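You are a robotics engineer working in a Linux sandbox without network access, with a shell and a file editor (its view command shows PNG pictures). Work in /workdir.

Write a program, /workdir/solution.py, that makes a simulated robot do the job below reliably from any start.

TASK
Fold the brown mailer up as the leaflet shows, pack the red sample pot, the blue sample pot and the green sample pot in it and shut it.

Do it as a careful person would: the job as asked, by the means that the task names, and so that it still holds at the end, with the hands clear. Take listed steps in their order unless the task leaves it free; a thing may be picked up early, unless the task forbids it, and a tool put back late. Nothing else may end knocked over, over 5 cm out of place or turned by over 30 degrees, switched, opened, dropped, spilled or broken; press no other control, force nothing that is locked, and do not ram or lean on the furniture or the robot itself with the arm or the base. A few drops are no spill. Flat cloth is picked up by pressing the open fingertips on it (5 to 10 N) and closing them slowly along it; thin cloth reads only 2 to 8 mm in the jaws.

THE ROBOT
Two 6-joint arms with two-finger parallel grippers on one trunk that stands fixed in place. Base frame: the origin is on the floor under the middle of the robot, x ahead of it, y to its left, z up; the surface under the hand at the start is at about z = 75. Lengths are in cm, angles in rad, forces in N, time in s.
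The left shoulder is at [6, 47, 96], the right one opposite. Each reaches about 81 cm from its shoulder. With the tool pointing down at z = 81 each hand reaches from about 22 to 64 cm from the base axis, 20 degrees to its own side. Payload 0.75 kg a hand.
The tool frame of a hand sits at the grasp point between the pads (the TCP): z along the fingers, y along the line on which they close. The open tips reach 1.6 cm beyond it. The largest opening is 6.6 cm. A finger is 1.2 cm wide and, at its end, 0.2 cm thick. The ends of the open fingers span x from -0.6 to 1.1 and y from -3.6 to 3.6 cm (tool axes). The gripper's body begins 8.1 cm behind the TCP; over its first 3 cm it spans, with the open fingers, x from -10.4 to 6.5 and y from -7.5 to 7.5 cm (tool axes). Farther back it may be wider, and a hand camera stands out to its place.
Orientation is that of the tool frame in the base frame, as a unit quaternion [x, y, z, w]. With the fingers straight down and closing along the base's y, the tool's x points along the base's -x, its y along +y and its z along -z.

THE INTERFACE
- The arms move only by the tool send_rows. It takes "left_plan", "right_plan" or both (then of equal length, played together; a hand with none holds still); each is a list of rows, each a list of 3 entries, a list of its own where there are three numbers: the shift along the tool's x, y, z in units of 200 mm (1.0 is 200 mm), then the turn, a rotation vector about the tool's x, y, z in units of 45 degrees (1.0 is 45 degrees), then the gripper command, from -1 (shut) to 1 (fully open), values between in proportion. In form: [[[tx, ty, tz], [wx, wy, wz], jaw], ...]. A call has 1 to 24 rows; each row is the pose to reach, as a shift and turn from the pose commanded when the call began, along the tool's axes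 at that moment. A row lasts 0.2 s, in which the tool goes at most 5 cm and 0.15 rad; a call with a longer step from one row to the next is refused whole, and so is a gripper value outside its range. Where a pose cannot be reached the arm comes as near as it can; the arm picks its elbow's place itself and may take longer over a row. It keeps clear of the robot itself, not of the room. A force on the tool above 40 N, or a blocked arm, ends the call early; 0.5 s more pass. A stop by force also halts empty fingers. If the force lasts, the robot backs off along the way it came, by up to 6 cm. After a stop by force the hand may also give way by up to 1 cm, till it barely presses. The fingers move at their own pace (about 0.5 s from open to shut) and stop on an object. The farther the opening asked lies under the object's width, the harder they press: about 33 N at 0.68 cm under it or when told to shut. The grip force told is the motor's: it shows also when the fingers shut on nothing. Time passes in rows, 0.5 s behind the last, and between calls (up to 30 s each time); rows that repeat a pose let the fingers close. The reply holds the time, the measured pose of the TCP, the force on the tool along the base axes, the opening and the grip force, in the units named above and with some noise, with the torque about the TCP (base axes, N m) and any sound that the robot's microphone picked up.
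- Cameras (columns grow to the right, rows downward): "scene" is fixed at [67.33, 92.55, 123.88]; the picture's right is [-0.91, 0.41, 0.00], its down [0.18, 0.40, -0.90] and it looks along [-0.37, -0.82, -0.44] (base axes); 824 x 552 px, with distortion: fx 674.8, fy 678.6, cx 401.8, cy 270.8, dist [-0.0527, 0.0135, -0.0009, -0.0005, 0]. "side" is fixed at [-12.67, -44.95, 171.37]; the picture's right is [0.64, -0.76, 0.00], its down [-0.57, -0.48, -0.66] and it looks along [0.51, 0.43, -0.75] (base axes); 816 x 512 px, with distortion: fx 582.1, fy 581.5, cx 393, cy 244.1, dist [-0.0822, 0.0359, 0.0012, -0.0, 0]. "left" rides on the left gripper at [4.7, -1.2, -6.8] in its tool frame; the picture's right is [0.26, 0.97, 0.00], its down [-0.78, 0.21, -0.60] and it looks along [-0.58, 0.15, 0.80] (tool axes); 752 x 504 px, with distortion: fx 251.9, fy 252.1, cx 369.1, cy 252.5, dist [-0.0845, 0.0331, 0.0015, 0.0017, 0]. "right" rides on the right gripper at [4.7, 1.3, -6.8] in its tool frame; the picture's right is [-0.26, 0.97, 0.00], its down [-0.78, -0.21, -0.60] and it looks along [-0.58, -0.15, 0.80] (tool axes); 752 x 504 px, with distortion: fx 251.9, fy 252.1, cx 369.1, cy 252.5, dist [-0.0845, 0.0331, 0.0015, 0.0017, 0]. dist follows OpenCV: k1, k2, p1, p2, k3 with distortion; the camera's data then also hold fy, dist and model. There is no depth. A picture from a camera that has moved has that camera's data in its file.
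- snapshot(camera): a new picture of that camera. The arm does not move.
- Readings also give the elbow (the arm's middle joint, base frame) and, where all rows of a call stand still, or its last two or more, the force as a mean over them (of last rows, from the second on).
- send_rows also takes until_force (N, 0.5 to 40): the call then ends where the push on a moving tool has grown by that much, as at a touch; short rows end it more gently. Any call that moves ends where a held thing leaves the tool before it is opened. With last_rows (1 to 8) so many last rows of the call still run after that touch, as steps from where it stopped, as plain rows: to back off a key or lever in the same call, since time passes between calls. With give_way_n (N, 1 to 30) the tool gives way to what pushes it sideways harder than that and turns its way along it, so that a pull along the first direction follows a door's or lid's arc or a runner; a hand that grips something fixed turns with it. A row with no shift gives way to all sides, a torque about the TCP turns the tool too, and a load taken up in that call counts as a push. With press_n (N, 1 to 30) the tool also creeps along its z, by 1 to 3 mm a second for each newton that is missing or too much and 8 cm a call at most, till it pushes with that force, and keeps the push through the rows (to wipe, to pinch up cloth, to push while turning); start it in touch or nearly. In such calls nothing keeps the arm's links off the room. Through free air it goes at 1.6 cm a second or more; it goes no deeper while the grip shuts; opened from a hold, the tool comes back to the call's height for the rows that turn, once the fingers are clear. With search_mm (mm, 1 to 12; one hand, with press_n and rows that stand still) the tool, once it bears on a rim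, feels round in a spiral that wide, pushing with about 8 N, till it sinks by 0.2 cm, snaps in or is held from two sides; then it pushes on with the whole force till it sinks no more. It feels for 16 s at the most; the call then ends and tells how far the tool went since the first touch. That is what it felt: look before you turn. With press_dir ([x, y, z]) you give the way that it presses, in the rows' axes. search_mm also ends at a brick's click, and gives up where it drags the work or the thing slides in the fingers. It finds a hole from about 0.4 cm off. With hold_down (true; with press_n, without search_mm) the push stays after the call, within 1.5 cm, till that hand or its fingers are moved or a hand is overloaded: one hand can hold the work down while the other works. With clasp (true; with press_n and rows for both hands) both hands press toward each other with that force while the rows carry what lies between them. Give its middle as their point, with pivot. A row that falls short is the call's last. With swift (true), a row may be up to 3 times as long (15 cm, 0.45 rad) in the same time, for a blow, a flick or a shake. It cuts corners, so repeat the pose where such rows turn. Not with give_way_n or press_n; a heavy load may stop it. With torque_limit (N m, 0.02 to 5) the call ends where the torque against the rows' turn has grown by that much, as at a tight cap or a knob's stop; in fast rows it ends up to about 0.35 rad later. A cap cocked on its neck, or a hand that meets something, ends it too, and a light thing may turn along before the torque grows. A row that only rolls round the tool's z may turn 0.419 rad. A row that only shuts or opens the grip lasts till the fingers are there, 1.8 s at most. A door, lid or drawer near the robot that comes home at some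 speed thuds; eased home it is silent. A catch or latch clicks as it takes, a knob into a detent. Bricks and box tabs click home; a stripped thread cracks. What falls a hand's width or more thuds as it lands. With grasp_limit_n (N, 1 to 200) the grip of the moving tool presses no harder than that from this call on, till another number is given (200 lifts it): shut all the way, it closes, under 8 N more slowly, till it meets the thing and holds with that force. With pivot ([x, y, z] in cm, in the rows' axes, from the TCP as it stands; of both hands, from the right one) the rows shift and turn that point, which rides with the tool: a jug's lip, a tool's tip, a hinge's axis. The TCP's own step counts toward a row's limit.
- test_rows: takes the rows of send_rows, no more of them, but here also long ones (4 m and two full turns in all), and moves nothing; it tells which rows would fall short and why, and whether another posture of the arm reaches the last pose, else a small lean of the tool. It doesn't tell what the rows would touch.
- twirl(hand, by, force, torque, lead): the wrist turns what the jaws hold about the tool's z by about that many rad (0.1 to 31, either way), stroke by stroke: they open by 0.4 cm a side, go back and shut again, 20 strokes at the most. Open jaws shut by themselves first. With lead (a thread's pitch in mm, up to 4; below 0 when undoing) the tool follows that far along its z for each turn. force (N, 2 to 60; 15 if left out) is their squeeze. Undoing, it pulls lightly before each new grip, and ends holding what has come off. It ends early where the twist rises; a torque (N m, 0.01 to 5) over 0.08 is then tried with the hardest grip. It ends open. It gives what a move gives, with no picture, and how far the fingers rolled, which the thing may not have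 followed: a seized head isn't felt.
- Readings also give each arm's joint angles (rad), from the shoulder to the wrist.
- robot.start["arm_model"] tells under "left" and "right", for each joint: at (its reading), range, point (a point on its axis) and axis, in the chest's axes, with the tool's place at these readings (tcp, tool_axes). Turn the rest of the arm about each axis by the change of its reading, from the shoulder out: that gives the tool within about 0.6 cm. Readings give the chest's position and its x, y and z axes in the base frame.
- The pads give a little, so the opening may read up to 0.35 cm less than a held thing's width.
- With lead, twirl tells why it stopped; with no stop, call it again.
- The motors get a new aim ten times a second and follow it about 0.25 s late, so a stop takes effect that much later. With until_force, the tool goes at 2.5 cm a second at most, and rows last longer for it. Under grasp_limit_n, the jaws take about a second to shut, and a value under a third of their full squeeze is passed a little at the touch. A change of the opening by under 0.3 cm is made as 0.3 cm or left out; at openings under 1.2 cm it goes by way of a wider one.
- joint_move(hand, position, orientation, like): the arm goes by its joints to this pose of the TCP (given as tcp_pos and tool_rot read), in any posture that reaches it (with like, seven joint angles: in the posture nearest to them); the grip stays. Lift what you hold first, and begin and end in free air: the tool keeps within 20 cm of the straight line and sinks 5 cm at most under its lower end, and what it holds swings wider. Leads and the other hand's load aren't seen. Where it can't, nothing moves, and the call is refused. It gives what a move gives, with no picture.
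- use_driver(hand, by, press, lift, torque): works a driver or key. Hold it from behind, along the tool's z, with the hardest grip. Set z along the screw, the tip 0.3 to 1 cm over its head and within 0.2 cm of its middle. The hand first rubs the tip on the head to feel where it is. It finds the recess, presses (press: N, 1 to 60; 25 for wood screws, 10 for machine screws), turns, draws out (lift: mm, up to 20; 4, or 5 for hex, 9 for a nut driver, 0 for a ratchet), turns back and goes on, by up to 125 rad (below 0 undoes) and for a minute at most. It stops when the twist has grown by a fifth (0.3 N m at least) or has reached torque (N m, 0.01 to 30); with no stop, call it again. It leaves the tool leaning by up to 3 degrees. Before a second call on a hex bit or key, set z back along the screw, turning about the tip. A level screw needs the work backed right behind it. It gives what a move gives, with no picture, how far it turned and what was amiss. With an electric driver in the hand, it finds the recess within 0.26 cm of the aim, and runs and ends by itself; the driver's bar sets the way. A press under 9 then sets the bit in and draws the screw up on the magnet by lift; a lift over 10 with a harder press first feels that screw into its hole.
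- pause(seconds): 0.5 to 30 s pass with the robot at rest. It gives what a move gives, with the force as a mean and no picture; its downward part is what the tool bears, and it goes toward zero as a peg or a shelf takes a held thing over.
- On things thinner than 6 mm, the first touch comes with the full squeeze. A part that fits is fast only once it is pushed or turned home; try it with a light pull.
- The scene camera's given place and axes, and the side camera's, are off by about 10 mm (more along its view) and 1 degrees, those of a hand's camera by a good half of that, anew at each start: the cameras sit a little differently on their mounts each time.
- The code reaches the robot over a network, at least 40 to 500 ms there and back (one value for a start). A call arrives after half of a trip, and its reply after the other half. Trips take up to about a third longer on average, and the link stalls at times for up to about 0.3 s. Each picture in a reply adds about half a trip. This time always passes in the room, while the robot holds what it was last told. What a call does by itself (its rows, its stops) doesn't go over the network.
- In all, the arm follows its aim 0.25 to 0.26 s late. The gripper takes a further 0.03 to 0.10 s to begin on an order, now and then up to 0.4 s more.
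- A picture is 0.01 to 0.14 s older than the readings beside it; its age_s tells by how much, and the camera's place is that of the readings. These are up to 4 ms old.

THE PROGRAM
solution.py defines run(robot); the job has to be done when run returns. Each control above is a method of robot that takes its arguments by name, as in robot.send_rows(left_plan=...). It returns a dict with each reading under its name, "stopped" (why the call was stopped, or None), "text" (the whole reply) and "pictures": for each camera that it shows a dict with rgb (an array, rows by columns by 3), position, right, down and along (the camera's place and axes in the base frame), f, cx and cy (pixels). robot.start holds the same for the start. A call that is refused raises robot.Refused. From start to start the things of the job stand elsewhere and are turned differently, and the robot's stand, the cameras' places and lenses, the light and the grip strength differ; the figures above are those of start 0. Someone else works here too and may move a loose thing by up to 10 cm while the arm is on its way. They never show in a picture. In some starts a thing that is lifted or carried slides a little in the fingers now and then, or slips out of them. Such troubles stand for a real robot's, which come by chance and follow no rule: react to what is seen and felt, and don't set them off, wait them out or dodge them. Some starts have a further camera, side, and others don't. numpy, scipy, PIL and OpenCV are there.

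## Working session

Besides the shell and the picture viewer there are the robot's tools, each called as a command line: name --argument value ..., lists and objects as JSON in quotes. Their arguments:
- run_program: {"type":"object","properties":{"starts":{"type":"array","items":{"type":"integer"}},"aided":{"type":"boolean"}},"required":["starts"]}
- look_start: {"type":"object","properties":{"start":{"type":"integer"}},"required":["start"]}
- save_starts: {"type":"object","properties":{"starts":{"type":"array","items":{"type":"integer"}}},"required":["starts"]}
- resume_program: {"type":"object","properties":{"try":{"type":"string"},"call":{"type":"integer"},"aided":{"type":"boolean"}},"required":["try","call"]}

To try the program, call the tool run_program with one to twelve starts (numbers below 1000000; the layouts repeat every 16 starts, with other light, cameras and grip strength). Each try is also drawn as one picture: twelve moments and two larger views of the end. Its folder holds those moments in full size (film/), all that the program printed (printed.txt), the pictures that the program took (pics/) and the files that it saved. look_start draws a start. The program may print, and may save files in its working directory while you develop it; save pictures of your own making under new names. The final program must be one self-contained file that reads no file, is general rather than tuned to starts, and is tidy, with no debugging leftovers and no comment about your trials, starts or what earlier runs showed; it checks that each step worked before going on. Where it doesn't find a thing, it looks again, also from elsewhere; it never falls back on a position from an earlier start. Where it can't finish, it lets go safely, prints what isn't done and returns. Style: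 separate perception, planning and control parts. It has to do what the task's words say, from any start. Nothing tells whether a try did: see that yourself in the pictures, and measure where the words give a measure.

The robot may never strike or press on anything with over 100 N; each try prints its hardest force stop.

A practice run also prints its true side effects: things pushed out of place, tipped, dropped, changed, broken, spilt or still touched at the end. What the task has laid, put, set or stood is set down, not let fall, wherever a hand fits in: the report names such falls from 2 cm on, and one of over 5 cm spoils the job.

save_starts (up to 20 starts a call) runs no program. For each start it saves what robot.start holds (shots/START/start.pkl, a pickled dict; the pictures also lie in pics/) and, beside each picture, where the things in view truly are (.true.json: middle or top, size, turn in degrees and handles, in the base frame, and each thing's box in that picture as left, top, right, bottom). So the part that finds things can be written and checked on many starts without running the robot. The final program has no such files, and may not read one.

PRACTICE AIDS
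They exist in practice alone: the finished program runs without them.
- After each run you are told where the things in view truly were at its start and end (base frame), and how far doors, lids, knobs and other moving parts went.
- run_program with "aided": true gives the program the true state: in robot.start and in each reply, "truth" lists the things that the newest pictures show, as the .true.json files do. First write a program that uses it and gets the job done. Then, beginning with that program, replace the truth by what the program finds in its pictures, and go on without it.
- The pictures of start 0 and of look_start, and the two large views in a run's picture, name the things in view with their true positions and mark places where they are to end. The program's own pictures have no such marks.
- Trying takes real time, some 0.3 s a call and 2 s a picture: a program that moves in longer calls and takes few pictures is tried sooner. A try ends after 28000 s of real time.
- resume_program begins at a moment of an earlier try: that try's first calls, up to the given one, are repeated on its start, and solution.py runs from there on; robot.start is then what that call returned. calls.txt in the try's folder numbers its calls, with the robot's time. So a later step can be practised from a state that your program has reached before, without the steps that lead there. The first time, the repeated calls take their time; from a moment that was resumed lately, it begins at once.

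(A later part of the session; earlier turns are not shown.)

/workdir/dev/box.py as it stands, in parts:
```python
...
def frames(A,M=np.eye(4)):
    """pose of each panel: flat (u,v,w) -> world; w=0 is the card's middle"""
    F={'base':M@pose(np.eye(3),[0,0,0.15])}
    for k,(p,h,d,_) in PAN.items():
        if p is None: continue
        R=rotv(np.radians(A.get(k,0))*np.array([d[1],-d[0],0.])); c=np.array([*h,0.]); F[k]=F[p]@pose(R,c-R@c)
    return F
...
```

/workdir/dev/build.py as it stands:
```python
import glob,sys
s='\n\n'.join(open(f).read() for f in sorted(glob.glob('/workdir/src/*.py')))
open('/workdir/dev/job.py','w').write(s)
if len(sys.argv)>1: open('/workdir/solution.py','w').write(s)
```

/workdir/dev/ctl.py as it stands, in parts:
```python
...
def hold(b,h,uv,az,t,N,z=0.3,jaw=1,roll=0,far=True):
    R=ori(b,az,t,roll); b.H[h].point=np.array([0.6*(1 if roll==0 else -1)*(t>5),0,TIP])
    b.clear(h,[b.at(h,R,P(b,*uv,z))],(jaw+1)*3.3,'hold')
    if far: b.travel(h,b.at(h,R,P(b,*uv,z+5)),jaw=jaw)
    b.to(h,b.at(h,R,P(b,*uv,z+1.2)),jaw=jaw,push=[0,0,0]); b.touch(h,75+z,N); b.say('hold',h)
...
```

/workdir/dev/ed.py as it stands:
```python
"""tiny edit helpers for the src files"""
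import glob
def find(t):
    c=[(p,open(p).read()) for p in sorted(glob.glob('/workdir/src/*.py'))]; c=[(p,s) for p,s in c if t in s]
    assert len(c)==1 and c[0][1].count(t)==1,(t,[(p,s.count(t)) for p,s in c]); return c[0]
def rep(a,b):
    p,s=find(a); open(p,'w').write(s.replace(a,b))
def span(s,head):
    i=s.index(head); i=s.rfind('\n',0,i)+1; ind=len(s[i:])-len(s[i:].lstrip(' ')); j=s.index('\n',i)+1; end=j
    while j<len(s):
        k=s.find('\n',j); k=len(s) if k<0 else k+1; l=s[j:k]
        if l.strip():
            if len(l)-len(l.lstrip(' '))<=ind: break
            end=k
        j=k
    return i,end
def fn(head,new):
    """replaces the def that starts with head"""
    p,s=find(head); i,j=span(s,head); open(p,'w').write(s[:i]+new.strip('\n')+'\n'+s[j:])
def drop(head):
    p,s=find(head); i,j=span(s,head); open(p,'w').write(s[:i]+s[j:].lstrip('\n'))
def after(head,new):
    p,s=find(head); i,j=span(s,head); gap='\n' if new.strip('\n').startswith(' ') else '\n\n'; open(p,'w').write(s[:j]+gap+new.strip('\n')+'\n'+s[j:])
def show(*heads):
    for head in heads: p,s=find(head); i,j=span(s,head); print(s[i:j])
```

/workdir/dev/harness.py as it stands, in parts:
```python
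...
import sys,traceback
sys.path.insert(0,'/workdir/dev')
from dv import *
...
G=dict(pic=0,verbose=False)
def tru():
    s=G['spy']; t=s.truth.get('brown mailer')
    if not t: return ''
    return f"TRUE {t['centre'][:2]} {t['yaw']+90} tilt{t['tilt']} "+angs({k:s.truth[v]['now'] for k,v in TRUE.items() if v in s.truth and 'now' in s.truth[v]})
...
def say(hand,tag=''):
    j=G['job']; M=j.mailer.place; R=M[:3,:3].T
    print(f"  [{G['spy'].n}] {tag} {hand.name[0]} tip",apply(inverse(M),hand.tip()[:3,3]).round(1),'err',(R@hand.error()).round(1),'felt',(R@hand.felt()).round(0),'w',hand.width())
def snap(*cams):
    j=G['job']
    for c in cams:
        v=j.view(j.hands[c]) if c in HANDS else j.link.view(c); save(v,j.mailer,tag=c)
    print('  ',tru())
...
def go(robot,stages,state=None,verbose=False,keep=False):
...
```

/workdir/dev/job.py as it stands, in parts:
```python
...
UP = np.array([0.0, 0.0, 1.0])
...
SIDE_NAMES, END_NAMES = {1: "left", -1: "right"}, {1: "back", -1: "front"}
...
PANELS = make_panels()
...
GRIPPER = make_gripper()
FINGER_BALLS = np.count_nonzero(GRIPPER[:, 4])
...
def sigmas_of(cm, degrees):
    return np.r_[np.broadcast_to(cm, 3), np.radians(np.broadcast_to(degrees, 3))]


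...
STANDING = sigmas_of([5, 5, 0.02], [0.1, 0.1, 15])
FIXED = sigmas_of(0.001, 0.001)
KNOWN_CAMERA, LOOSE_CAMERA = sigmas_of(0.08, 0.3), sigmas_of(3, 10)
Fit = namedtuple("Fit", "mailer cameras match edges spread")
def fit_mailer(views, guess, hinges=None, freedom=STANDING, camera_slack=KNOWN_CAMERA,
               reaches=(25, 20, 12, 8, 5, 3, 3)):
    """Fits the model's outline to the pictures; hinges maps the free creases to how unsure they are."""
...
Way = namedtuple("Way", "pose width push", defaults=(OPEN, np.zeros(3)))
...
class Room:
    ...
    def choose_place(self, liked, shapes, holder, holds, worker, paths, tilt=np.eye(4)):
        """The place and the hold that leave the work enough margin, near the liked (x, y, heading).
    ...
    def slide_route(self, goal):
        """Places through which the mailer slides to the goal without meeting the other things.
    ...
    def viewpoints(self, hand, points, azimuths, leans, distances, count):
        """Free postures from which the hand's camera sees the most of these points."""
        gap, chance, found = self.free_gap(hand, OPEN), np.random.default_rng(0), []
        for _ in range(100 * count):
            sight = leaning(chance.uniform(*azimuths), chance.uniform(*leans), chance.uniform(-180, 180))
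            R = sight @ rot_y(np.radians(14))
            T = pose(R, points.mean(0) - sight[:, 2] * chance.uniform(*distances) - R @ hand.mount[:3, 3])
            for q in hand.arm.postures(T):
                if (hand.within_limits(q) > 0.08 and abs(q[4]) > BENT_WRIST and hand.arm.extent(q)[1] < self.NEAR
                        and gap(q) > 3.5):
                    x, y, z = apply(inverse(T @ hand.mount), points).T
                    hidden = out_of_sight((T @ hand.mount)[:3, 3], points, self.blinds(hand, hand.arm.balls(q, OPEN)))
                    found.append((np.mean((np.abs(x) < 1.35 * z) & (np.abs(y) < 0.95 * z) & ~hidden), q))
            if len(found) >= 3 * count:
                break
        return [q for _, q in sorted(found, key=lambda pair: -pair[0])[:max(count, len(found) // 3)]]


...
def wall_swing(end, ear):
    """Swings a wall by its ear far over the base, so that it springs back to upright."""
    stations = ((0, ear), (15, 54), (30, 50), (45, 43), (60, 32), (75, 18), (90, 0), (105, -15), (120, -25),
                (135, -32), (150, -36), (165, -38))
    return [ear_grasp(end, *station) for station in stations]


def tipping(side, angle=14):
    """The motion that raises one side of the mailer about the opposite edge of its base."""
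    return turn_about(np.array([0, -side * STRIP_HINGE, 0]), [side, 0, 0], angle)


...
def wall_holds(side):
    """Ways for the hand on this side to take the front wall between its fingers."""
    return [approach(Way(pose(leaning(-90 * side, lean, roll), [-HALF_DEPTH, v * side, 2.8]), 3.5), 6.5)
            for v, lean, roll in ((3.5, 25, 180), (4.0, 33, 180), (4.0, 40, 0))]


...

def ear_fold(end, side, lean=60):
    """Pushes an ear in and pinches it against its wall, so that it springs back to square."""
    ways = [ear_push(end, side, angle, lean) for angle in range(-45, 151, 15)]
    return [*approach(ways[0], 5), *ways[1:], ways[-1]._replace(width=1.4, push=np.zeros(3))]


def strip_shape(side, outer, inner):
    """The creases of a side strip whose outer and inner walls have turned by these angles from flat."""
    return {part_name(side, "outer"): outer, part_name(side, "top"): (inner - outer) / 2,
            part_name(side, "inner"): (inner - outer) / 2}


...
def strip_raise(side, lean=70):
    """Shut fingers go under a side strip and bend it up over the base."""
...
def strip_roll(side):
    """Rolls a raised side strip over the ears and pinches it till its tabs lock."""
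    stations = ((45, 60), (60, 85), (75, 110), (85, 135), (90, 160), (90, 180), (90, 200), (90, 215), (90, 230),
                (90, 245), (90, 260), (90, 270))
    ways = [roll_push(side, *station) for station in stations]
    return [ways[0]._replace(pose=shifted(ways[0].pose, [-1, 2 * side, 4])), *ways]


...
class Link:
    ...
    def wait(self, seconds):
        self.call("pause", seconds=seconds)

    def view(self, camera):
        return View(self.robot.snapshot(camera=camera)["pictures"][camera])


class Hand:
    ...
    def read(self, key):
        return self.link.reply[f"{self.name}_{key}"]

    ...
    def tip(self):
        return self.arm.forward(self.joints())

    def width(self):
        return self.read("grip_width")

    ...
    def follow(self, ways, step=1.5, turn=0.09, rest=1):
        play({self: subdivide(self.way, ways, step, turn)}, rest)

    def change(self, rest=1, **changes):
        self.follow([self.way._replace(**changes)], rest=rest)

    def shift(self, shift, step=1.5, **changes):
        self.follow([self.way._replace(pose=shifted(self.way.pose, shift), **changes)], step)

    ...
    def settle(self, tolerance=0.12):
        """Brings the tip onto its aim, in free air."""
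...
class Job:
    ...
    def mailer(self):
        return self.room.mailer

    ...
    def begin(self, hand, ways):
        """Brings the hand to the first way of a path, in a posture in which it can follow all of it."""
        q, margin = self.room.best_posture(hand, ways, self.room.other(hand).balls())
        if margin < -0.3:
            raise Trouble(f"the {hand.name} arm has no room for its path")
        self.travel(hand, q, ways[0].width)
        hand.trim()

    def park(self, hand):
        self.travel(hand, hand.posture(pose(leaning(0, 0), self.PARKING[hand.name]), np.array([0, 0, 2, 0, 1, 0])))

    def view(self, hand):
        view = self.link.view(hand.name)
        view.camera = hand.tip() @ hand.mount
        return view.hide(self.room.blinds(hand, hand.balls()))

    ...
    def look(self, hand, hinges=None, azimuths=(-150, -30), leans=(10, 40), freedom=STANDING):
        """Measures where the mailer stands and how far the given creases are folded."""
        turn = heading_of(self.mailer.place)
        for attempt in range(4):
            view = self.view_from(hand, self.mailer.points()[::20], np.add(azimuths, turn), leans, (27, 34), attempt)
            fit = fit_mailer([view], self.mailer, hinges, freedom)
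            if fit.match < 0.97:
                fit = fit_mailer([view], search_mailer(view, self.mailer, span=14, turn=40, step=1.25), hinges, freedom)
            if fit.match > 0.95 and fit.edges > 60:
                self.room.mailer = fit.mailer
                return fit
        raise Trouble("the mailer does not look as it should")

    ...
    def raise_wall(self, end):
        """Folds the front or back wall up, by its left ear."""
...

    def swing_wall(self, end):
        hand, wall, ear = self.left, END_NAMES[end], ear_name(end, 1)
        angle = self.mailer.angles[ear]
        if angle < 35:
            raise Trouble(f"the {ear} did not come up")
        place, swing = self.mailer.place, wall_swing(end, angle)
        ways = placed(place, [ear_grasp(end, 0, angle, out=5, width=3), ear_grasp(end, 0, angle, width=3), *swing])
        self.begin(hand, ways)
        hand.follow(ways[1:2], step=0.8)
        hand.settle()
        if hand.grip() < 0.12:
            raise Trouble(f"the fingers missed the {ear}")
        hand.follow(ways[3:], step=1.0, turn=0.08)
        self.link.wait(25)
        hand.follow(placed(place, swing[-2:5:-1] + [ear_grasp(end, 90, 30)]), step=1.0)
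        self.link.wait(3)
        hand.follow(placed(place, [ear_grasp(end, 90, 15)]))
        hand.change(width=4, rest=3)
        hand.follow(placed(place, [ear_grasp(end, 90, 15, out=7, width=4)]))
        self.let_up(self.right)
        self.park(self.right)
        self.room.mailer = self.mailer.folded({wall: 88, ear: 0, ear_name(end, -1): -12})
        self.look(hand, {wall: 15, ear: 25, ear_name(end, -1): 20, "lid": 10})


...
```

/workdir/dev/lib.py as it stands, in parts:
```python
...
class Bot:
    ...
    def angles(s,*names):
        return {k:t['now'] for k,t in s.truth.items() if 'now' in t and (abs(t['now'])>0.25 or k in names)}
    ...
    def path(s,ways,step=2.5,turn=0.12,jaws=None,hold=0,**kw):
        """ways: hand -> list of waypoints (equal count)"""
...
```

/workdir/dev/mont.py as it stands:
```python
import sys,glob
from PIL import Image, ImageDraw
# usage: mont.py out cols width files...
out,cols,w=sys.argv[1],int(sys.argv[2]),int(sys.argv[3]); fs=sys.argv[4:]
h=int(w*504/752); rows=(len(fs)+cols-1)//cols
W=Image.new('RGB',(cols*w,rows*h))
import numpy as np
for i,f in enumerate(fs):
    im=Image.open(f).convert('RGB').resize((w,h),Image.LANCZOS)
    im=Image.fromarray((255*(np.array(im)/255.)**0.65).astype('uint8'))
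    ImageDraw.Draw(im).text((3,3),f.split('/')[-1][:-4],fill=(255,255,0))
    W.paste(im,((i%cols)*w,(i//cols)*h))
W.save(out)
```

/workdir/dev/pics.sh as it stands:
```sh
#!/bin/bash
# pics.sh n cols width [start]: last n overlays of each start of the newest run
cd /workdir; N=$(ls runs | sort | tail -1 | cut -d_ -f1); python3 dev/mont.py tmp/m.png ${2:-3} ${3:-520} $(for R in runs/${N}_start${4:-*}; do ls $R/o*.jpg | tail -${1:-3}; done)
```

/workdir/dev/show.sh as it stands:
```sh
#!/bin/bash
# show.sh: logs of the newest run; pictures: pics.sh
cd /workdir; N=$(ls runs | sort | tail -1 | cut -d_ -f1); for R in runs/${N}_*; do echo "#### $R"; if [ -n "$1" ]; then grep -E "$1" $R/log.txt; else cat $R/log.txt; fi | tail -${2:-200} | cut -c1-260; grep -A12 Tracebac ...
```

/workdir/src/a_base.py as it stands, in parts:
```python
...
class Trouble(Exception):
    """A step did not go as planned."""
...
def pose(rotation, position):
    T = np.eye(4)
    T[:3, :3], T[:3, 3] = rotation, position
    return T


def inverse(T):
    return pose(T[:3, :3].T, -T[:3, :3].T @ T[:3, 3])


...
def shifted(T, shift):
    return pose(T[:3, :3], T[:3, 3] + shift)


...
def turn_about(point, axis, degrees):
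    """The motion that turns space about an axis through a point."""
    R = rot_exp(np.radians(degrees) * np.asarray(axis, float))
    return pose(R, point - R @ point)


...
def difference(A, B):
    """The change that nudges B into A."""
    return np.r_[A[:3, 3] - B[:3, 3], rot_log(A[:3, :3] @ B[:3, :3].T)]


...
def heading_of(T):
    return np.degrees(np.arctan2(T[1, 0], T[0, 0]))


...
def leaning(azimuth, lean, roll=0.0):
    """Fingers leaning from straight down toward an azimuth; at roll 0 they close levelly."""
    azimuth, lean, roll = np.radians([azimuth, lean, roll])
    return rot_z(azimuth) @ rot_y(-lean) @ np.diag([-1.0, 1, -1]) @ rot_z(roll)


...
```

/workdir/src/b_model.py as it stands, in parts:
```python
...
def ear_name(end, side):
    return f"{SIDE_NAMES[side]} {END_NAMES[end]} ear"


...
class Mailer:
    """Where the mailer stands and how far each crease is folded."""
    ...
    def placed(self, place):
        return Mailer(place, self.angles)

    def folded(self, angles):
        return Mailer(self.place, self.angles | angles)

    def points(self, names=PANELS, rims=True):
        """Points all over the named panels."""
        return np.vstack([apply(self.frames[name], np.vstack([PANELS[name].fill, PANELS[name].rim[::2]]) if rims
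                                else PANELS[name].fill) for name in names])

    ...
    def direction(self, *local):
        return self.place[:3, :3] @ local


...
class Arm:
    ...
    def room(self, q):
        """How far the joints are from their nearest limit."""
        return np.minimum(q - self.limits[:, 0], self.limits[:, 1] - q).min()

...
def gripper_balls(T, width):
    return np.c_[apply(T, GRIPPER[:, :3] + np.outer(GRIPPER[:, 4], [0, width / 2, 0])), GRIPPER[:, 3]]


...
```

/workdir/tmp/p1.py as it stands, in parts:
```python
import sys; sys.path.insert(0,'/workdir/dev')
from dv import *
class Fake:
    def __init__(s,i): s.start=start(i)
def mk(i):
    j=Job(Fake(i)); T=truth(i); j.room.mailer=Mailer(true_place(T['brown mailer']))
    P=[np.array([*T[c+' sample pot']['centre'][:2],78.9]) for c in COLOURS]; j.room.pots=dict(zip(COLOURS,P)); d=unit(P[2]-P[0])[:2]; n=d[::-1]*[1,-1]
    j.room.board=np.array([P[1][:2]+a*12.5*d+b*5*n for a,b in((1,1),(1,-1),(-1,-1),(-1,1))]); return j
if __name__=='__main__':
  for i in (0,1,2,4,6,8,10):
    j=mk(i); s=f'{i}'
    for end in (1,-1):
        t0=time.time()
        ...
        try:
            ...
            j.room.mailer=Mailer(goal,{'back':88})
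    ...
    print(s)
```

```bash
cd /workdir; cat >> dev/dv.py <<'EOF'
def near(ways,angles,lim=0.8,rmin=0.0):
    """closest panel per gripper part"""
    m=Mailer(np.eye(4),angles); trees={n:cKDTree(m.points([n])) for n in PANELS}; out=[]
    for i,w in enumerate(ways):
        b=gripper_balls(w.pose,w.width); k=np.arange(len(b)); parts={'f+':(GRIPPER[:,4]>0)&(b[:,3]>rmin),'f-':(GRIPPER[:,4]<0)&(b[:,3]>rmin),'rail':(k>=FINGER_BALLS)&(k<FINGER_BALLS+14),'cam':(k>=FINGER_BALLS+14)&(k<FINGER_BALLS+18),'dum':(k>=FINGER_BALLS+18)&(k<FINGER_BALLS+23),'wr':k>=FINGER_BALLS+23}
        s=[f'{p}/{n}:{g:.1f}' for p,sel in parts.items() for n,t in trees.items() if (g:=(t.query(b[sel,:3])[0]-b[sel,3]).min()-0.15)<lim]
        if s: print(i,*s)
EOF
cat > tmp/p5.py <<'EOF'
from p1 import *
W={'back':88,'front':88}
for lean in (60,66,72):
  print(lean); near(ear_fold(1,-1,lean)[-5:],W|{ear_name(1,-1):150},rmin=0.6)
print('front'); near(ear_fold(-1,-1)[-5:],W|{ear_name(-1,-1):150},rmin=0.6)
EOF
cd tmp; python3 p5.py
```

```text
60
1 f-/back:0.3 f-/right back ear:0.5 f-/right wing:0.4 dum/right wing:0.4
2 f-/back:-0.2 f-/lid:0.7 f-/right back ear:0.1 f-/right wing:-0.1 rail/right wing:0.7 dum/right wing:-0.1
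3 f-/back:-0.1 f-/lid:0.4 f-/right back ear:0.2 f-/right wing:-0.2 rail/right wing:0.4 dum/right wing:-0.5
4 f-/back:-0.5 f-/lid:0.2 f-/right back ear:-0.2 f-/right wing:-0.5 rail/right wing:0.4 dum/right wing:-0.5
66
0 cam/right inner:0.5
1 f-/back:0.5 f-/right back ear:0.7 cam/right inner:0.5
2 f-/back:-0.1 f-/right back ear:0.1 f-/right wing:0.4 cam/right inner:0.5 dum/right wing:0.6
3 f-/back:-0.1 f-/lid:0.7 f-/right back ear:0.1 f-/right wing:0.2 cam/right top:0.6 cam/right inner:0.5 dum/right wing:0.1
4 f-/back:-0.5 f-/lid:0.6 f-/right back ear:-0.2 f-/right wing:-0.0 cam/right top:0.6 cam/right inner:0.5 dum/right wing:0.1
72
0 cam/right top:0.8 cam/right inner:-0.6
1 f-/back:0.7 cam/right outer:0.7 cam/right top:0.2 cam/right inner:-0.6
2 f-/back:0.1 f-/right back ear:0.2 cam/right outer:0.2 cam/right top:-0.2 cam/right inner:-0.6
3 f-/back:-0.1 f-/right back ear:0.1 f-/right wing:0.8 cam/right outer:-0.1 cam/right top:-0.4 cam/right inner:-0.7
4 f-/back:-0.4 f-/right back ear:-0.2 f-/right wing:0.6 cam/right outer:-0.1 cam/right top:-0.4 cam/right inner:-0.7
front
1 f+/front:0.3 f+/right front ear:0.5
2 f+/front:-0.2 f+/right front ear:0.1
3 f+/front:-0.1 f+/right front ear:0.2
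4 f+/front:-0.5 f+/right front ear:-0.2
```

```bash
cd /workdir; cat > tmp/e1.py <<'EOF'
import sys; sys.path.insert(0,'/workdir/dev')
from ed import *
rep("def ear_fold(end, side, lean=60):","def ear_fold(end, side, lean=63):")
rep("for angle in range(-45, 151, 15)]","for angle in range(-40, 141, 15)]")
rep("ways[-1]._replace(width=1.4, push=np.zeros(3))]","ways[-1]._replace(width=1.3, push=np.zeros(3))]")
after('    def swing_wall(self, end):','''
    # ---- the side walls

    def take_hold(self, hand, hold, places=()):
        """Takes the front wall between the fingers, in a posture that serves at these places too."""
        ways = placed(self.mailer.place, hold)
        self.begin(hand, ways + [Way(place @ hold[-1].pose, 0.0) for place in places])
        hand.follow(ways[1:], step=1.0)
        hand.settle()
        if not 0.1 < hand.grip() < 0.7:
            raise Trouble("the fingers missed the front wall")
        self.room.mailer = self.mailer.folded({"front": 90})

    def carry(self, hand, goal):
        """Takes the held mailer to a place, just clear of the table."""
        grip = inverse(self.mailer.place) @ hand.way.pose
        places = [shifted(place, 0.7 * UP) for place in (self.mailer.place, *self.room.slide_route(goal), goal)]
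        hand.follow([Way(place @ grip, 0.0) for place in places], step=1.2, turn=0.06)
        hand.settle(0.2)
        hand.shift(-0.7 * UP, step=0.3)
        self.room.mailer = self.mailer.placed(goal)

    def let_go(self, hand, distance=6.5):
        hand.follow([Way(hand.tip(), hand.way.width)])
        hand.change(width=3.5, rest=3)
        hand.shift(-distance * hand.way.pose[:3, 2])

    def look_from(self, side, hinges, freedom=HELD):
        return self.look(self.hands[SIDE_NAMES[side]], hinges, np.add((-50, 60), -90 * side) if side < 0 else (-150, -30),
                         (15, 50), freedom)

    def fold_ear(self, end, side):
        hand, ways = self.hands[SIDE_NAMES[side]], placed(self.mailer.place, ear_fold(end, side))
        self.begin(hand, ways)
        hand.follow(ways[1:2], step=1.0)
        hand.settle()
        hand.follow(ways[2:], step=0.4, rest=3)
        print('   pinch', hand.width(), hand.read("grip_force"))
        self.link.wait(8)
        hand.follow([ways[-2]._replace(push=np.zeros(3))], rest=2)
        hand.follow([way._replace(push=np.zeros(3)) for way in ways[-3:-6:-1]], step=0.5)
        hand.shift(-5 * hand.way.pose[:3, 2])
        self.room.mailer = self.mailer.folded({ear_name(end, side): 88})

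    def raise_strip(self, side):
        hand, ways = self.hands[SIDE_NAMES[side]], placed(self.mailer.place, strip_raise(side))
        self.begin(hand, ways)
        hand.follow(ways[1:2], step=1.0)
        hand.settle()
        hand.follow(ways[2:], step=1.0)
        self.link.wait(10)
        hand.follow([way._replace(push=np.zeros(3)) for way in ways[-2:4:-1]], step=1.0)
        hand.shift(self.mailer.direction(0, 4 * side, 1))
        self.room.mailer = self.mailer.folded(strip_shape(side, 52, 85))

    def roll_strip(self, side):
        hand, ways = self.hands[SIDE_NAMES[side]], placed(self.mailer.place, strip_roll(side))
        self.begin(hand, ways)
        hand.follow(ways[1:2], step=1.0)
        hand.settle()
        hand.follow(ways[2:], step=0.5)
        hand.change(width=0.0, push=np.zeros(3), rest=4)
        print('   pinch', hand.width(), hand.read("grip_force"))
        self.let_go(hand)
        self.room.mailer = self.mailer.folded(strip_shape(side, 90, 270))
''')
rep("FIXED = sigmas_of(0.001, 0.001)\n","HELD = sigmas_of([1, 1, 0.5], 3)\nFIXED = sigmas_of(0.001, 0.001)\n")
EOF
python3 tmp/e1.py && python3 dev/build.py; cat > solution.py <<'EOF'
import sys; sys.path.insert(0,'/workdir/dev')
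from harness import *
def run(robot):
    go(robot,['j.park(R); j.raise_wall(-1)'],state='/workdir/runs/036_start0/s151.pkl',keep=True)
EOF
```

```text
(no output)
```

resume_program --try "036_start0" --call 151 --aided true

```text
start 0: the program ran to its end; ended at 440 s after 102 calls; force stops 0; side effects: none; picture: runs/037_start0/film.png
truly, at the start (base frame, cm): brown mailer middle [29.0, 29.6, 75.1], turned -120.0 degrees; red sample pot middle [24.1, -0.9, 77.2], turned -91.0 degrees; brown mailer inside top [29.3, 29.4, 75.3], turned -120.0 degrees; blue sample pot middle [31.6, -1.0, 77.2], turned -91.0 degrees; green sample pot middle [39.1, -1.2, 77.2], turned -91.0 degrees; sample board middle [31.6, -1.0, 75.2], turned -91.0 degrees; brown mailer left outer wall middle [35.2, 40.4, 75.1], turned to -0.0 degrees (shut 90.0, open 0.0); brown mailer right lid wing middle [39.3, 11.4, 75.1], turned to 0.0 degrees (shut 90.0, open 0.0); brown mailer left wall top middle [36.9, 43.4, 75.1], turned to 0.0 degrees (shut 90.0, open 0.0); brown mailer left back ear middle [42.5, 35.2, 75.1], turned to 0.0 degrees (shut 90.0, open 0.0); brown mailer left inner wall middle [38.6, 46.4, 75.1], turned to 0.0 degrees (shut 90.0, open 0.0); brown mailer left front ear middle [27.0, 44.1, 75.1], turned to -0.0 degrees (shut 90.0, open 0.0); brown mailer back wall middle [36.8, 25.0, 75.1], turned to -0.0 degrees (shut 90.0, open 0.0); brown mailer right back ear middle [30.9, 15.0, 75.1], turned to 0.0 degrees (shut 90.0, open 0.0); brown mailer front wall middle [21.1, 34.0, 75.1], turned to 0.0 degrees (shut 90.0, open 0.0); old toothbrush middle [43.0, -21.0, 75.8], turned -86.0 degrees
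truly, at the end (base frame, cm): brown mailer middle [43.1, 28.1, 75.1], turned -105.0 degrees; red sample pot middle [24.1, -0.9, 77.2], turned -91.0 degrees; brown mailer inside top [43.5, 27.9, 75.3], turned -105.0 degrees; blue sample pot middle [31.6, -1.0, 77.2], turned -91.0 degrees; green sample pot middle [39.1, -1.2, 77.2], turned -91.0 degrees; brown mailer tuck flap middle [53.1, 25.4, 95.2], turned to 0.0 degrees (shut 90.0, open 0.0); brown mailer lid middle [51.3, 25.9, 86.9], turned to 0.0 degrees (shut 90.0, open 0.0); brown mailer left lid wing middle [54.0, 36.0, 87.0], turned to 0.6 degrees (shut 90.0, open 0.0); brown mailer right lid wing middle [48.7, 15.7, 87.0], turned to -0.6 degrees (shut 90.0, open 0.0); spray bottle trigger middle [43.1, -35.7, 97.5], turned to -0.0 degrees (shut 0.0, open 20.0); blue cold water paddle middle [70.0, 34.8, 95.0], turned to -0.0 degrees (shut 0.0, open 20.0); brown mailer back wall middle [49.5, 26.4, 78.2], turned to 77.4 degrees (shut 90.0, open 0.0); brown mailer left back ear middle [52.2, 37.6, 78.1], turned to 5.4 degrees (shut 90.0, open 0.0); red hot water paddle middle [70.4, 45.1, 95.0], turned to -0.0 degrees (shut 0.0, open 20.0); brown mailer front wall middle [37.3, 29.6, 78.3], turned to 88.8 degrees (shut 90.0, open 0.0); brown mailer left front ear middle [40.6, 40.7, 78.2], turned to 6.0 degrees (shut 90.0, open 0.0)
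truly, parts that move: brown mailer left outer wall turns from 90 (shut) to 0 (open) degrees: -0 at the start, -0 to 1.3 on the way, 0.4 at the end; brown mailer right lid wing turns from 90 (shut) to 0 (open) degrees: 0 at the start, -0.7 to 0.5 on the way, -0.6 at the end; brown mailer left wall top turns from 90 (shut) to 0 (open) degrees: 0 at the start, 0 to 0.4 on the way, 0.3 at the end; brown mailer left back ear turns from 90 (shut) to 0 (open) degrees: 0 at the start, -33.3 to 57.3 on the way, 5.4 at the end; brown mailer left inner wall turns from 90 (shut) to 0 (open) degrees: 0 at the start, -0.2 to 0 on the way, -0.1 at the end; brown mailer left front ear turns from 90 (shut) to 0 (open) degrees: -0 at the start, -29.9 to 102.5 on the way, 6 at the end; brown mailer back wall turns from 90 (shut) to 0 (open) degrees: -0 at the start, -0.1 to 91.6 on the way, 77.4 at the end; brown mailer right back ear turns from 90 (shut) to 0 (open) degrees: 0 at the start, -31.4 to 0.2 on the way, -15.5 at the end
```

```bash
cd /workdir; dev/show.sh
```

```text
#### runs/037_start0
  place [ 43.  28. -17.]
  [170] fit#1 m=0.98 e=128 [ 41.7  27.5 -11. ] back=87 lbe=6 rbe=-10 | TRUE [42.1, 27.9] -11.0 tilt0 back=84 lbe=6 rbe=-16
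  [185] fit#2 m=0.97 e=116 [ 42.4  28.  -13.4] back=87 lbe=6 rbe=-10 | TRUE [42.8, 28.4] -13.0 tilt0 back=82 lbe=6 rbe=-16
  [185] fit#3 m=0.97 e=116 [ 42.4  28.  -13.4] back=87 lbe=6 rbe=-10 | TRUE [42.8, 28.4] -13.0 tilt0 back=82 lbe=6 rbe=-16
  [200] fit#4 m=0.97 e=116 [ 42.8  28.4 -15.7] back=87 lbe=6 rbe=-10 | TRUE [43.3, 28.6] -16.0 tilt0 back=82 lbe=6 rbe=-16
  [200] fit#5 m=0.96 e=117 [ 42.8  28.4 -15.7] back=87 lbe=6 rbe=-10 | TRUE [43.3, 28.6] -16.0 tilt0 back=82 lbe=6 rbe=-16
  [208] fit#6 m=0.96 e=112 [ 42.9  28.1 -15.8] back=87 lbe=6 rbe=-10 | TRUE [43.4, 28.5] -16.0 tilt0 back=81 lbe=6 rbe=-16
  [208] fit#7 m=0.96 e=113 [ 42.9  28.1 -15.8] back=87 lbe=6 rbe=-10 | TRUE [43.4, 28.5] -16.0 tilt0 back=81 lbe=6 rbe=-16
  [224] fit#8 m=0.98 e=105 [ 42.7  28.3 -15.7] back=87 lbe=6 lfe=50 rbe=-10 | TRUE [43.2, 28.2] -15.0 tilt0 back=81 lbe=6 lfe=59 rbe=-16
  [232] grip l tip [-8.2 10.1  1.7] err [ 0.   0.1 -0.1] felt [ 0. -0. -2.] w 0.2
  [252] fit#9 m=0.91 e=170 [ 42.5  28.3 -15. ] front=92 back=87 lid=-1 lbe=6 lfe=5 rbe=-10 rfe=-14 | TRUE [43.1, 28.1] -15.0 tilt0 front=89 back=77 lbe=5 lfe=6 rbe=-16 rfe=-14
  [252] fit#10 m=0.99 e=175 [ 42.6  28.2 -14.9] front=91 back=87 lid=-14 lbe=6 lfe=6 rbe=-10 rfe=-15 | TRUE [43.1, 28.1] -15.0 tilt0 front=89 back=77 lbe=5 lfe=6 rbe=-16 rfe=-14
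== j.park(R); j.raise_wall(-1) done: call 253 t=440 cpu=5
```

```bash
cd /workdir; cat > solution.py <<'EOF'
import sys; sys.path.insert(0,'/workdir/dev')
from harness import *
def run(robot):
    go(robot,['for i in range(8): j.link.wait(30); snap("scene")'],state='/workdir/runs/037_start0/s253.pkl',keep=True)
EOF
```

```text
(no output)
```

resume_program --try "037_start0" --call 253 --aided true

```text
start 0: the program ran to its end; ended at 686 s after 17 calls; force stops 0; side effects: none; picture: runs/038_start0/film.png
truly, at the start (base frame, cm): brown mailer middle [29.0, 29.6, 75.1], turned -120.0 degrees; red sample pot middle [24.1, -0.9, 77.2], turned -91.0 degrees; brown mailer inside top [29.3, 29.4, 75.3], turned -120.0 degrees; blue sample pot middle [31.6, -1.0, 77.2], turned -91.0 degrees; green sample pot middle [39.1, -1.2, 77.2], turned -91.0 degrees; sample board middle [31.6, -1.0, 75.2], turned -91.0 degrees; brown mailer left outer wall middle [35.2, 40.4, 75.1], turned to -0.0 degrees (shut 90.0, open 0.0); brown mailer right lid wing middle [39.3, 11.4, 75.1], turned to 0.0 degrees (shut 90.0, open 0.0); brown mailer left wall top middle [36.9, 43.4, 75.1], turned to 0.0 degrees (shut 90.0, open 0.0); brown mailer left back ear middle [42.5, 35.2, 75.1], turned to 0.0 degrees (shut 90.0, open 0.0); brown mailer left inner wall middle [38.6, 46.4, 75.1], turned to 0.0 degrees (shut 90.0, open 0.0); brown mailer left front ear middle [27.0, 44.1, 75.1], turned to -0.0 degrees (shut 90.0, open 0.0); brown mailer back wall middle [36.8, 25.0, 75.1], turned to -0.0 degrees (shut 90.0, open 0.0); brown mailer right back ear middle [30.9, 15.0, 75.1], turned to 0.0 degrees (shut 90.0, open 0.0); brown mailer front wall middle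 [21.1, 34.0, 75.1], turned to 0.0 degrees (shut 90.0, open 0.0); old toothbrush middle [43.0, -21.0, 75.8], turned -86.0 degrees
truly, at the end (base frame, cm): brown mailer middle [43.1, 28.1, 75.1], turned -105.0 degrees; red sample pot middle [24.1, -0.9, 77.2], turned -91.0 degrees; brown mailer inside top [43.5, 27.9, 75.3], turned -105.0 degrees; blue sample pot middle [31.6, -1.0, 77.2], turned -91.0 degrees; green sample pot middle [39.1, -1.2, 77.2], turned -91.0 degrees; brown mailer tuck flap middle [53.1, 25.4, 95.2], turned to 0.0 degrees (shut 90.0, open 0.0); brown mailer lid middle [51.3, 25.9, 86.9], turned to 0.0 degrees (shut 90.0, open 0.0); brown mailer left lid wing middle [54.0, 36.0, 87.0], turned to 0.6 degrees (shut 90.0, open 0.0); spray bottle trigger middle [43.1, -35.7, 97.5], turned to -0.0 degrees (shut 0.0, open 20.0); brown mailer right lid wing middle [48.7, 15.7, 87.0], turned to -0.6 degrees (shut 90.0, open 0.0); blue cold water paddle middle [70.0, 34.8, 95.0], turned to -0.0 degrees (shut 0.0, open 20.0); brown mailer back wall middle [49.5, 26.4, 78.2], turned to 77.4 degrees (shut 90.0, open 0.0); brown mailer left back ear middle [52.2, 37.6, 78.1], turned to 5.4 degrees (shut 90.0, open 0.0); red hot water paddle middle [70.4, 45.1, 95.0], turned to -0.0 degrees (shut 0.0, open 20.0); brown mailer front wall middle [37.3, 29.6, 78.3], turned to 88.8 degrees (shut 90.0, open 0.0); brown mailer left front ear middle [40.6, 40.7, 78.2], turned to 6.0 degrees (shut 90.0, open 0.0)
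truly, parts that move: brown mailer left outer wall turns from 90 (shut) to 0 (open) degrees: -0 at the start, -0 to 1.3 on the way, 0.4 at the end; brown mailer right lid wing turns from 90 (shut) to 0 (open) degrees: 0 at the start, -0.7 to 0 on the way, -0.6 at the end; brown mailer left wall top turns from 90 (shut) to 0 (open) degrees: 0 at the start, 0 to 0.4 on the way, 0.3 at the end; brown mailer left back ear turns from 90 (shut) to 0 (open) degrees: 0 at the start, 0 to 5.8 on the way, 5.4 at the end; brown mailer left inner wall turns from 90 (shut) to 0 (open) degrees: 0 at the start, -0.1 to 0 on the way, -0.1 at the end; brown mailer left front ear turns from 90 (shut) to 0 (open) degrees: -0 at the start, -29.9 to 102.5 on the way, 6 at the end; brown mailer back wall turns from 90 (shut) to 0 (open) degrees: -0 at the start, -0 to 86.8 on the way, 77.4 at the end; brown mailer right back ear turns from 90 (shut) to 0 (open) degrees: 0 at the start, -15.6 to 0 on the way, -15.5 at the end
```

```bash
cd /workdir; dev/show.sh; python3 dev/mont.py tmp/m.png 2 700 runs/037_start0/o010.jpg runs/038_start0/o008.jpg
```

```text
#### runs/038_start0
   TRUE [43.1, 28.1] -15.0 tilt0 front=89 back=77 lbe=5 lfe=6 rbe=-16 rfe=-14
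   TRUE [43.1, 28.1] -15.0 tilt0 front=89 back=77 lbe=5 lfe=6 rbe=-16 rfe=-14
   TRUE [43.1, 28.1] -15.0 tilt0 front=89 back=77 lbe=5 lfe=6 rbe=-16 rfe=-14
   TRUE [43.1, 28.1] -15.0 tilt0 front=89 back=77 lbe=5 lfe=6 rbe=-16 rfe=-14
   TRUE [43.1, 28.1] -15.0 tilt0 front=89 back=77 lbe=5 lfe=6 rbe=-16 rfe=-14
   TRUE [43.1, 28.1] -15.0 tilt0 front=89 back=77 lbe=5 lfe=6 rbe=-16 rfe=-14
   TRUE [43.1, 28.1] -15.0 tilt0 front=89 back=77 lbe=5 lfe=6 rbe=-16 rfe=-14
   TRUE [43.1, 28.1] -15.0 tilt0 front=89 back=77 lbe=5 lfe=6 rbe=-16 rfe=-14
== for i in range(8): j.link.wait(30); snap("scene") done: call 270 t=686 cpu=1
```

View /workdir/tmp/m.png

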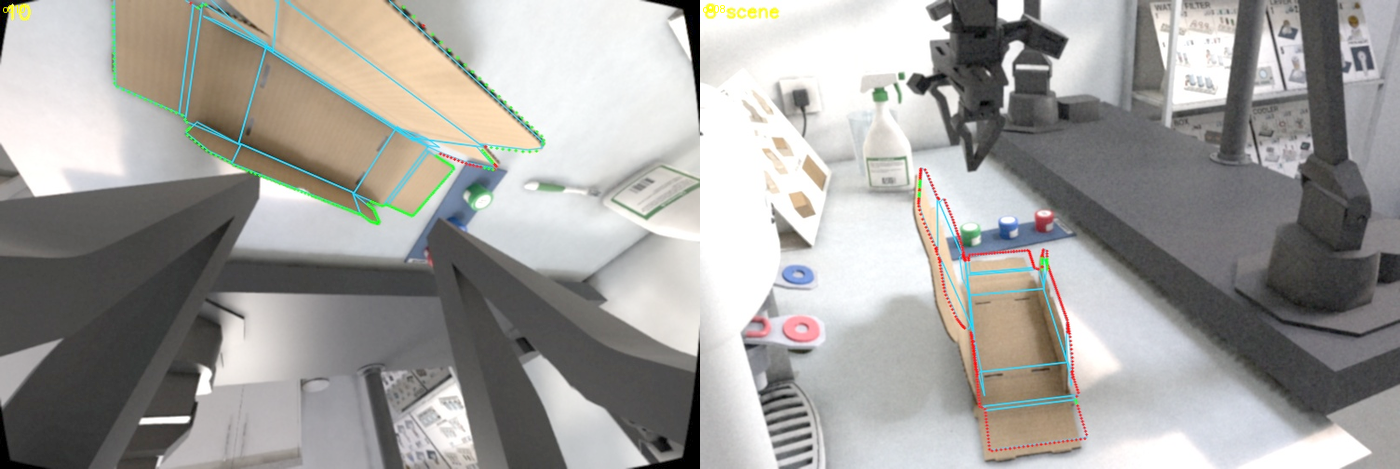

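```bash
cd /workdir
cat > tmp/e1.py <<'EOF'
import sys; sys.path.insert(0,'/workdir/dev')
from ed import *
rep("(150, -36), (165, -38))","(150, -36), (165, -38), (175, -39))")
rep('''ear_name(end, -1): 20, "lid": 10})''','''ear_name(end, -1): 20})''')
rep('''        turn = heading_of(self.mailer.place)
        for attempt in range(4):''','''        turn = heading_of(self.mailer.place)
        hinges = {name: 5 for name, angle in self.mailer.angles.items() if abs(angle) > 3} | (hinges or {})
        for attempt in range(4):''')
rep('''        hand, ways = self.hands[SIDE_NAMES[side]], placed(self.mailer.place, ear_fold(end, side))
''','''        hand, wall = self.hands[SIDE_NAMES[side]], END_NAMES[end]
        ways = placed(self.mailer.carrying(wall, {wall: 90}), ear_fold(end, side))
''')
after('    def folded(self, angles):','''
    def carrying(self, name, angles):
        """The place at which a mailer with other angles has this panel where it is now."""
        return self.frames[name] @ inverse(self.folded(angles).frames[name]) @ self.place
''')
rep('''    def look_from(self, side, hinges, freedom=HELD):
        return self.look(self.hands[SIDE_NAMES[side]], hinges, np.add((-50, 60), -90 * side) if side < 0 else (-150, -30),
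                         (15, 50), freedom)
''','''    def look_from(self, side, hinges=None):
        return self.look(self.hands[SIDE_NAMES[side]], hinges, (-70 * side, -20 * side), (25, 55), HELD)

    def plan_side(self, side):
        worker, holder, shape = self.hands[SIDE_NAMES[side]], self.hands[SIDE_NAMES[-side]], self.mailer.angles
        tipped, hold = self.room.choose_place((37, 17.5, 5), [shape], holder, wall_holds(-side), worker,
                                              [ear_fold(1, side), ear_fold(-1, side), strip_raise(side)], tipping(side))
        shape = shape | {ear_name(end, side): 88 for end in END_NAMES} | strip_shape(side, 50, 75)
        level, _ = self.room.choose_place((36, 17, 15) if side < 0 else (38, 16, 0), [shape], holder, [hold], worker, [strip_roll(side)])
        return hold, tipped, level
''')
rep("sight = leaning(chance.uniform(*azimuths),","sight = leaning(chance.uniform(*sorted(azimuths)),")
EOF
python3 tmp/e1.py && python3 dev/build.py; cat > solution.py <<'EOF'
import sys; sys.path.insert(0,'/workdir/dev')
from harness import *
def run(robot):
    go(robot,['j.room.mailer=j.mailer.folded({"lid":0,"back":80}); j.look(L); j.P=j.plan_side(-1); j.take_hold(L,j.P[0],j.P[1:]); j.carry(L,j.P[1]); say(L); j.look_from(-1)',
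    'G["verbose"]=True; j.fold_ear(1,-1); snap("right","scene")','j.fold_ear(-1,-1); snap("right","scene"); j.look_from(-1)'],state='/workdir/runs/037_start0/s253.pkl',keep=True)
EOF
```

```text
(no output)
```

resume_program --try "037_start0" --call 253 --aided true

```text
start 0: the program ran to its end; ended at 479 s after 18 calls; force stops 0; side effects: mailer front is still touched; picture: runs/039_start0/film.png
truly, at the start (base frame, cm): brown mailer middle [29.0, 29.6, 75.1], turned -120.0 degrees; red sample pot middle [24.1, -0.9, 77.2], turned -91.0 degrees; brown mailer inside top [29.3, 29.4, 75.3], turned -120.0 degrees; blue sample pot middle [31.6, -1.0, 77.2], turned -91.0 degrees; green sample pot middle [39.1, -1.2, 77.2], turned -91.0 degrees; sample board middle [31.6, -1.0, 75.2], turned -91.0 degrees; brown mailer left outer wall middle [35.2, 40.4, 75.1], turned to -0.0 degrees (shut 90.0, open 0.0); brown mailer right lid wing middle [39.3, 11.4, 75.1], turned to 0.0 degrees (shut 90.0, open 0.0); brown mailer left wall top middle [36.9, 43.4, 75.1], turned to 0.0 degrees (shut 90.0, open 0.0); brown mailer left back ear middle [42.5, 35.2, 75.1], turned to 0.0 degrees (shut 90.0, open 0.0); brown mailer left inner wall middle [38.6, 46.4, 75.1], turned to 0.0 degrees (shut 90.0, open 0.0); brown mailer left front ear middle [27.0, 44.1, 75.1], turned to -0.0 degrees (shut 90.0, open 0.0); brown mailer back wall middle [36.8, 25.0, 75.1], turned to -0.0 degrees (shut 90.0, open 0.0); brown mailer right back ear middle [30.9, 15.0, 75.1], turned to 0.0 degrees (shut 90.0, open 0.0); brown mailer front wall middle [21.1, 34.0, 75.1], turned to 0.0 degrees (shut 90.0, open 0.0); old toothbrush middle [43.0, -21.0, 75.8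], turned -86.0 degrees
truly, at the end (base frame, cm): brown mailer middle [41.8, 23.6, 77.4], turned -106.0 degrees; red sample pot middle [24.1, -0.9, 77.2], turned -91.0 degrees; brown mailer inside top [42.2, 23.5, 77.6], turned -106.0 degrees; blue sample pot middle [31.6, -1.0, 77.2], turned -91.0 degrees; green sample pot middle [39.1, -1.2, 77.2], turned -91.0 degrees; brown mailer front wall middle [36.2, 25.8, 80.5], turned to 89.1 degrees (shut 90.0, open 0.0); brown mailer left front ear middle [39.6, 36.7, 78.5], turned to 5.8 degrees (shut 90.0, open 0.0); brown mailer left outer wall middle [45.2, 35.5, 75.5], turned to 2.6 degrees (shut 90.0, open 0.0); brown mailer left wall top middle [46.2, 38.8, 75.2], turned to 4.2 degrees (shut 90.0, open 0.0); brown mailer back wall middle [48.2, 22.3, 80.5], turned to 77.6 degrees (shut 90.0, open 0.0); brown mailer left back ear middle [51.2, 33.3, 78.5], turned to 5.4 degrees (shut 90.0, open 0.0); brown mailer right lid wing middle [47.6, 13.1, 90.8], turned to -0.6 degrees (shut 90.0, open 0.0); brown mailer right front ear middle [32.4, 15.0, 82.2], turned to -14.2 degrees (shut 90.0, open 0.0); brown mailer left inner wall middle [47.1, 42.1, 75.1], turned to 2.5 degrees (shut 90.0, open 0.0); brown mailer right inner wall middle [36.4, 5.2, 80.5], turned to 0.3 degrees (shut 90.0, open 0.0); brown mailer right wall top middle [37.4, 8.5, 80.0], turned to -0.3 degrees (shut 90.0, open 0.0)
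truly, parts that move: brown mailer left outer wall turns from 90 (shut) to 0 (open) degrees: -0 at the start, -0 to 2.6 on the way, 2.6 at the end; brown mailer right lid wing turns from 90 (shut) to 0 (open) degrees: 0 at the start, -0.6 to 0 on the way, -0.6 at the end; brown mailer left wall top turns from 90 (shut) to 0 (open) degrees: 0 at the start, 0 to 4.6 on the way, 4.2 at the end; brown mailer left back ear turns from 90 (shut) to 0 (open) degrees: 0 at the start, 0 to 5.4 on the way, 5.4 at the end; brown mailer left inner wall turns from 90 (shut) to 0 (open) degrees: 0 at the start, -0.1 to 3.1 on the way, 2.5 at the end; brown mailer left front ear turns from 90 (shut) to 0 (open) degrees: -0 at the start, -0 to 6 on the way, 5.8 at the end; brown mailer back wall turns from 90 (shut) to 0 (open) degrees: -0 at the start, -0 to 77.6 on the way, 77.6 at the end; brown mailer right back ear turns from 90 (shut) to 0 (open) degrees: 0 at the start, 0 to 0 on the way, 0 at the end
```

```bash
cd /workdir; dev/show.sh; dev/pics.sh 6 3 520
```

```text
#### runs/039_start0
  [256] fit#1 m=1.00 e=233 [ 42.6  28.2 -14.9] front=91 back=77 lbe=7 lfe=5 rbe=-11 rfe=-15 | TRUE [43.1, 28.1] -15.0 tilt0 front=89 back=77 lbe=5 lfe=6 rbe=-16 rfe=-14
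  place [ 41.08  23.77 -16.  ]
  place [36. 17. 15.]
  [263] grip l tip [-6.   3.5  2.8] err [0.1 0.  0. ] felt [-0.  0.  1.] w 0.18
  [266]  l tip [-5.8  3.3  3.1] err [-0.1  0.2 -0.3] felt [ 1.  1. -2.] w 0.18
  [269] fit#2 m=0.99 e=210 [ 41.5  23.4 -16.7] front=90 back=78 lbe=6 lfe=5 rbe=-15 rfe=-14 | TRUE [41.8, 23.6] -16.0 tilt9 front=89 back=78 lbe=5 lfe=6 lo=3 lt=4 li=2 rbe=-16 rfe=-14
== j.room.mailer=j.mailer.folded({"lid":0,"back":80}); j.look(L); j.P=j.plan_side(-1); j.take_hold(L,j.P[0],j.P[1:]); j.carry(L,j.P[1]); say(L); j.look_from(-1) done: call 270 t=479 cpu=17
FAILED G["verbose"]=True; j.fold_ear(1,-1); snap("right","scene") Trouble('the right arm has no room for its path') ['fold_ear:1559', 'begin:1326']
   TRUE [41.8, 23.6] -16.0 tilt9 front=89 back=78 lbe=5 lfe=6 lo=3 lt=4 li=2 rbe=-16 rfe=-14
```

View /workdir/tmp/m.png

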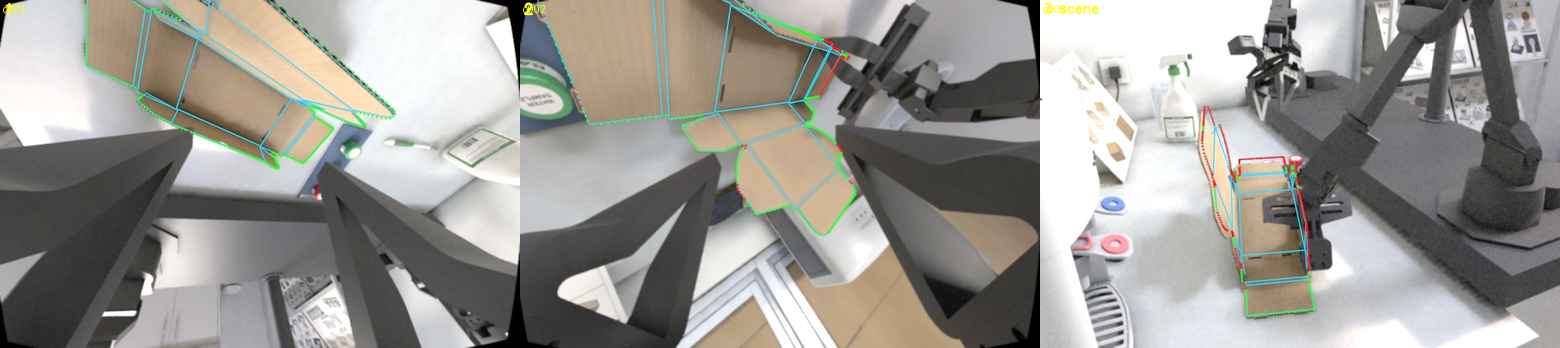

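```bash
cd /workdir; cat >> dev/harness.py <<'EOF'
def tilt(T): return np.degrees(np.arcsin([T[2,0],T[2,1]])).round(1)
def hs(h): print('   hand rot err',np.degrees(G['job'].mailer.place[:3,:3].T@difference(h.way.pose,h.tip())[3:]).round(1),'fit tilt',tilt(G['job'].mailer.place),'z %.1f'%G['job'].mailer.place[2,3],'w',h.width(),h.read('grip_force'))
EOF
cat > solution.py <<'EOF'
import sys; sys.path.insert(0,'/workdir/dev')
from harness import *
def t(j):
    L=j.left; R=j.right; hs(L); j.link.wait(20); j.look_from(-1); hs(L)
    for a in (8,8,-16,-8):
        L.follow([Way(turn_about(L.way.pose[:3,3],-j.mailer.direction(1,0,0),a)@L.way.pose,0.0)],turn=0.04); j.link.wait(1)
        j.room.mailer=fit_mailer([v:=j.view(R)],j.mailer,{},sigmas_of(2,8)).mailer; print(a,tru()); hs(L)
def run(robot):
    go(robot,[t],state='/workdir/runs/039_start0/s270.pkl',keep=True)
EOF
```

```text
(no output)
```

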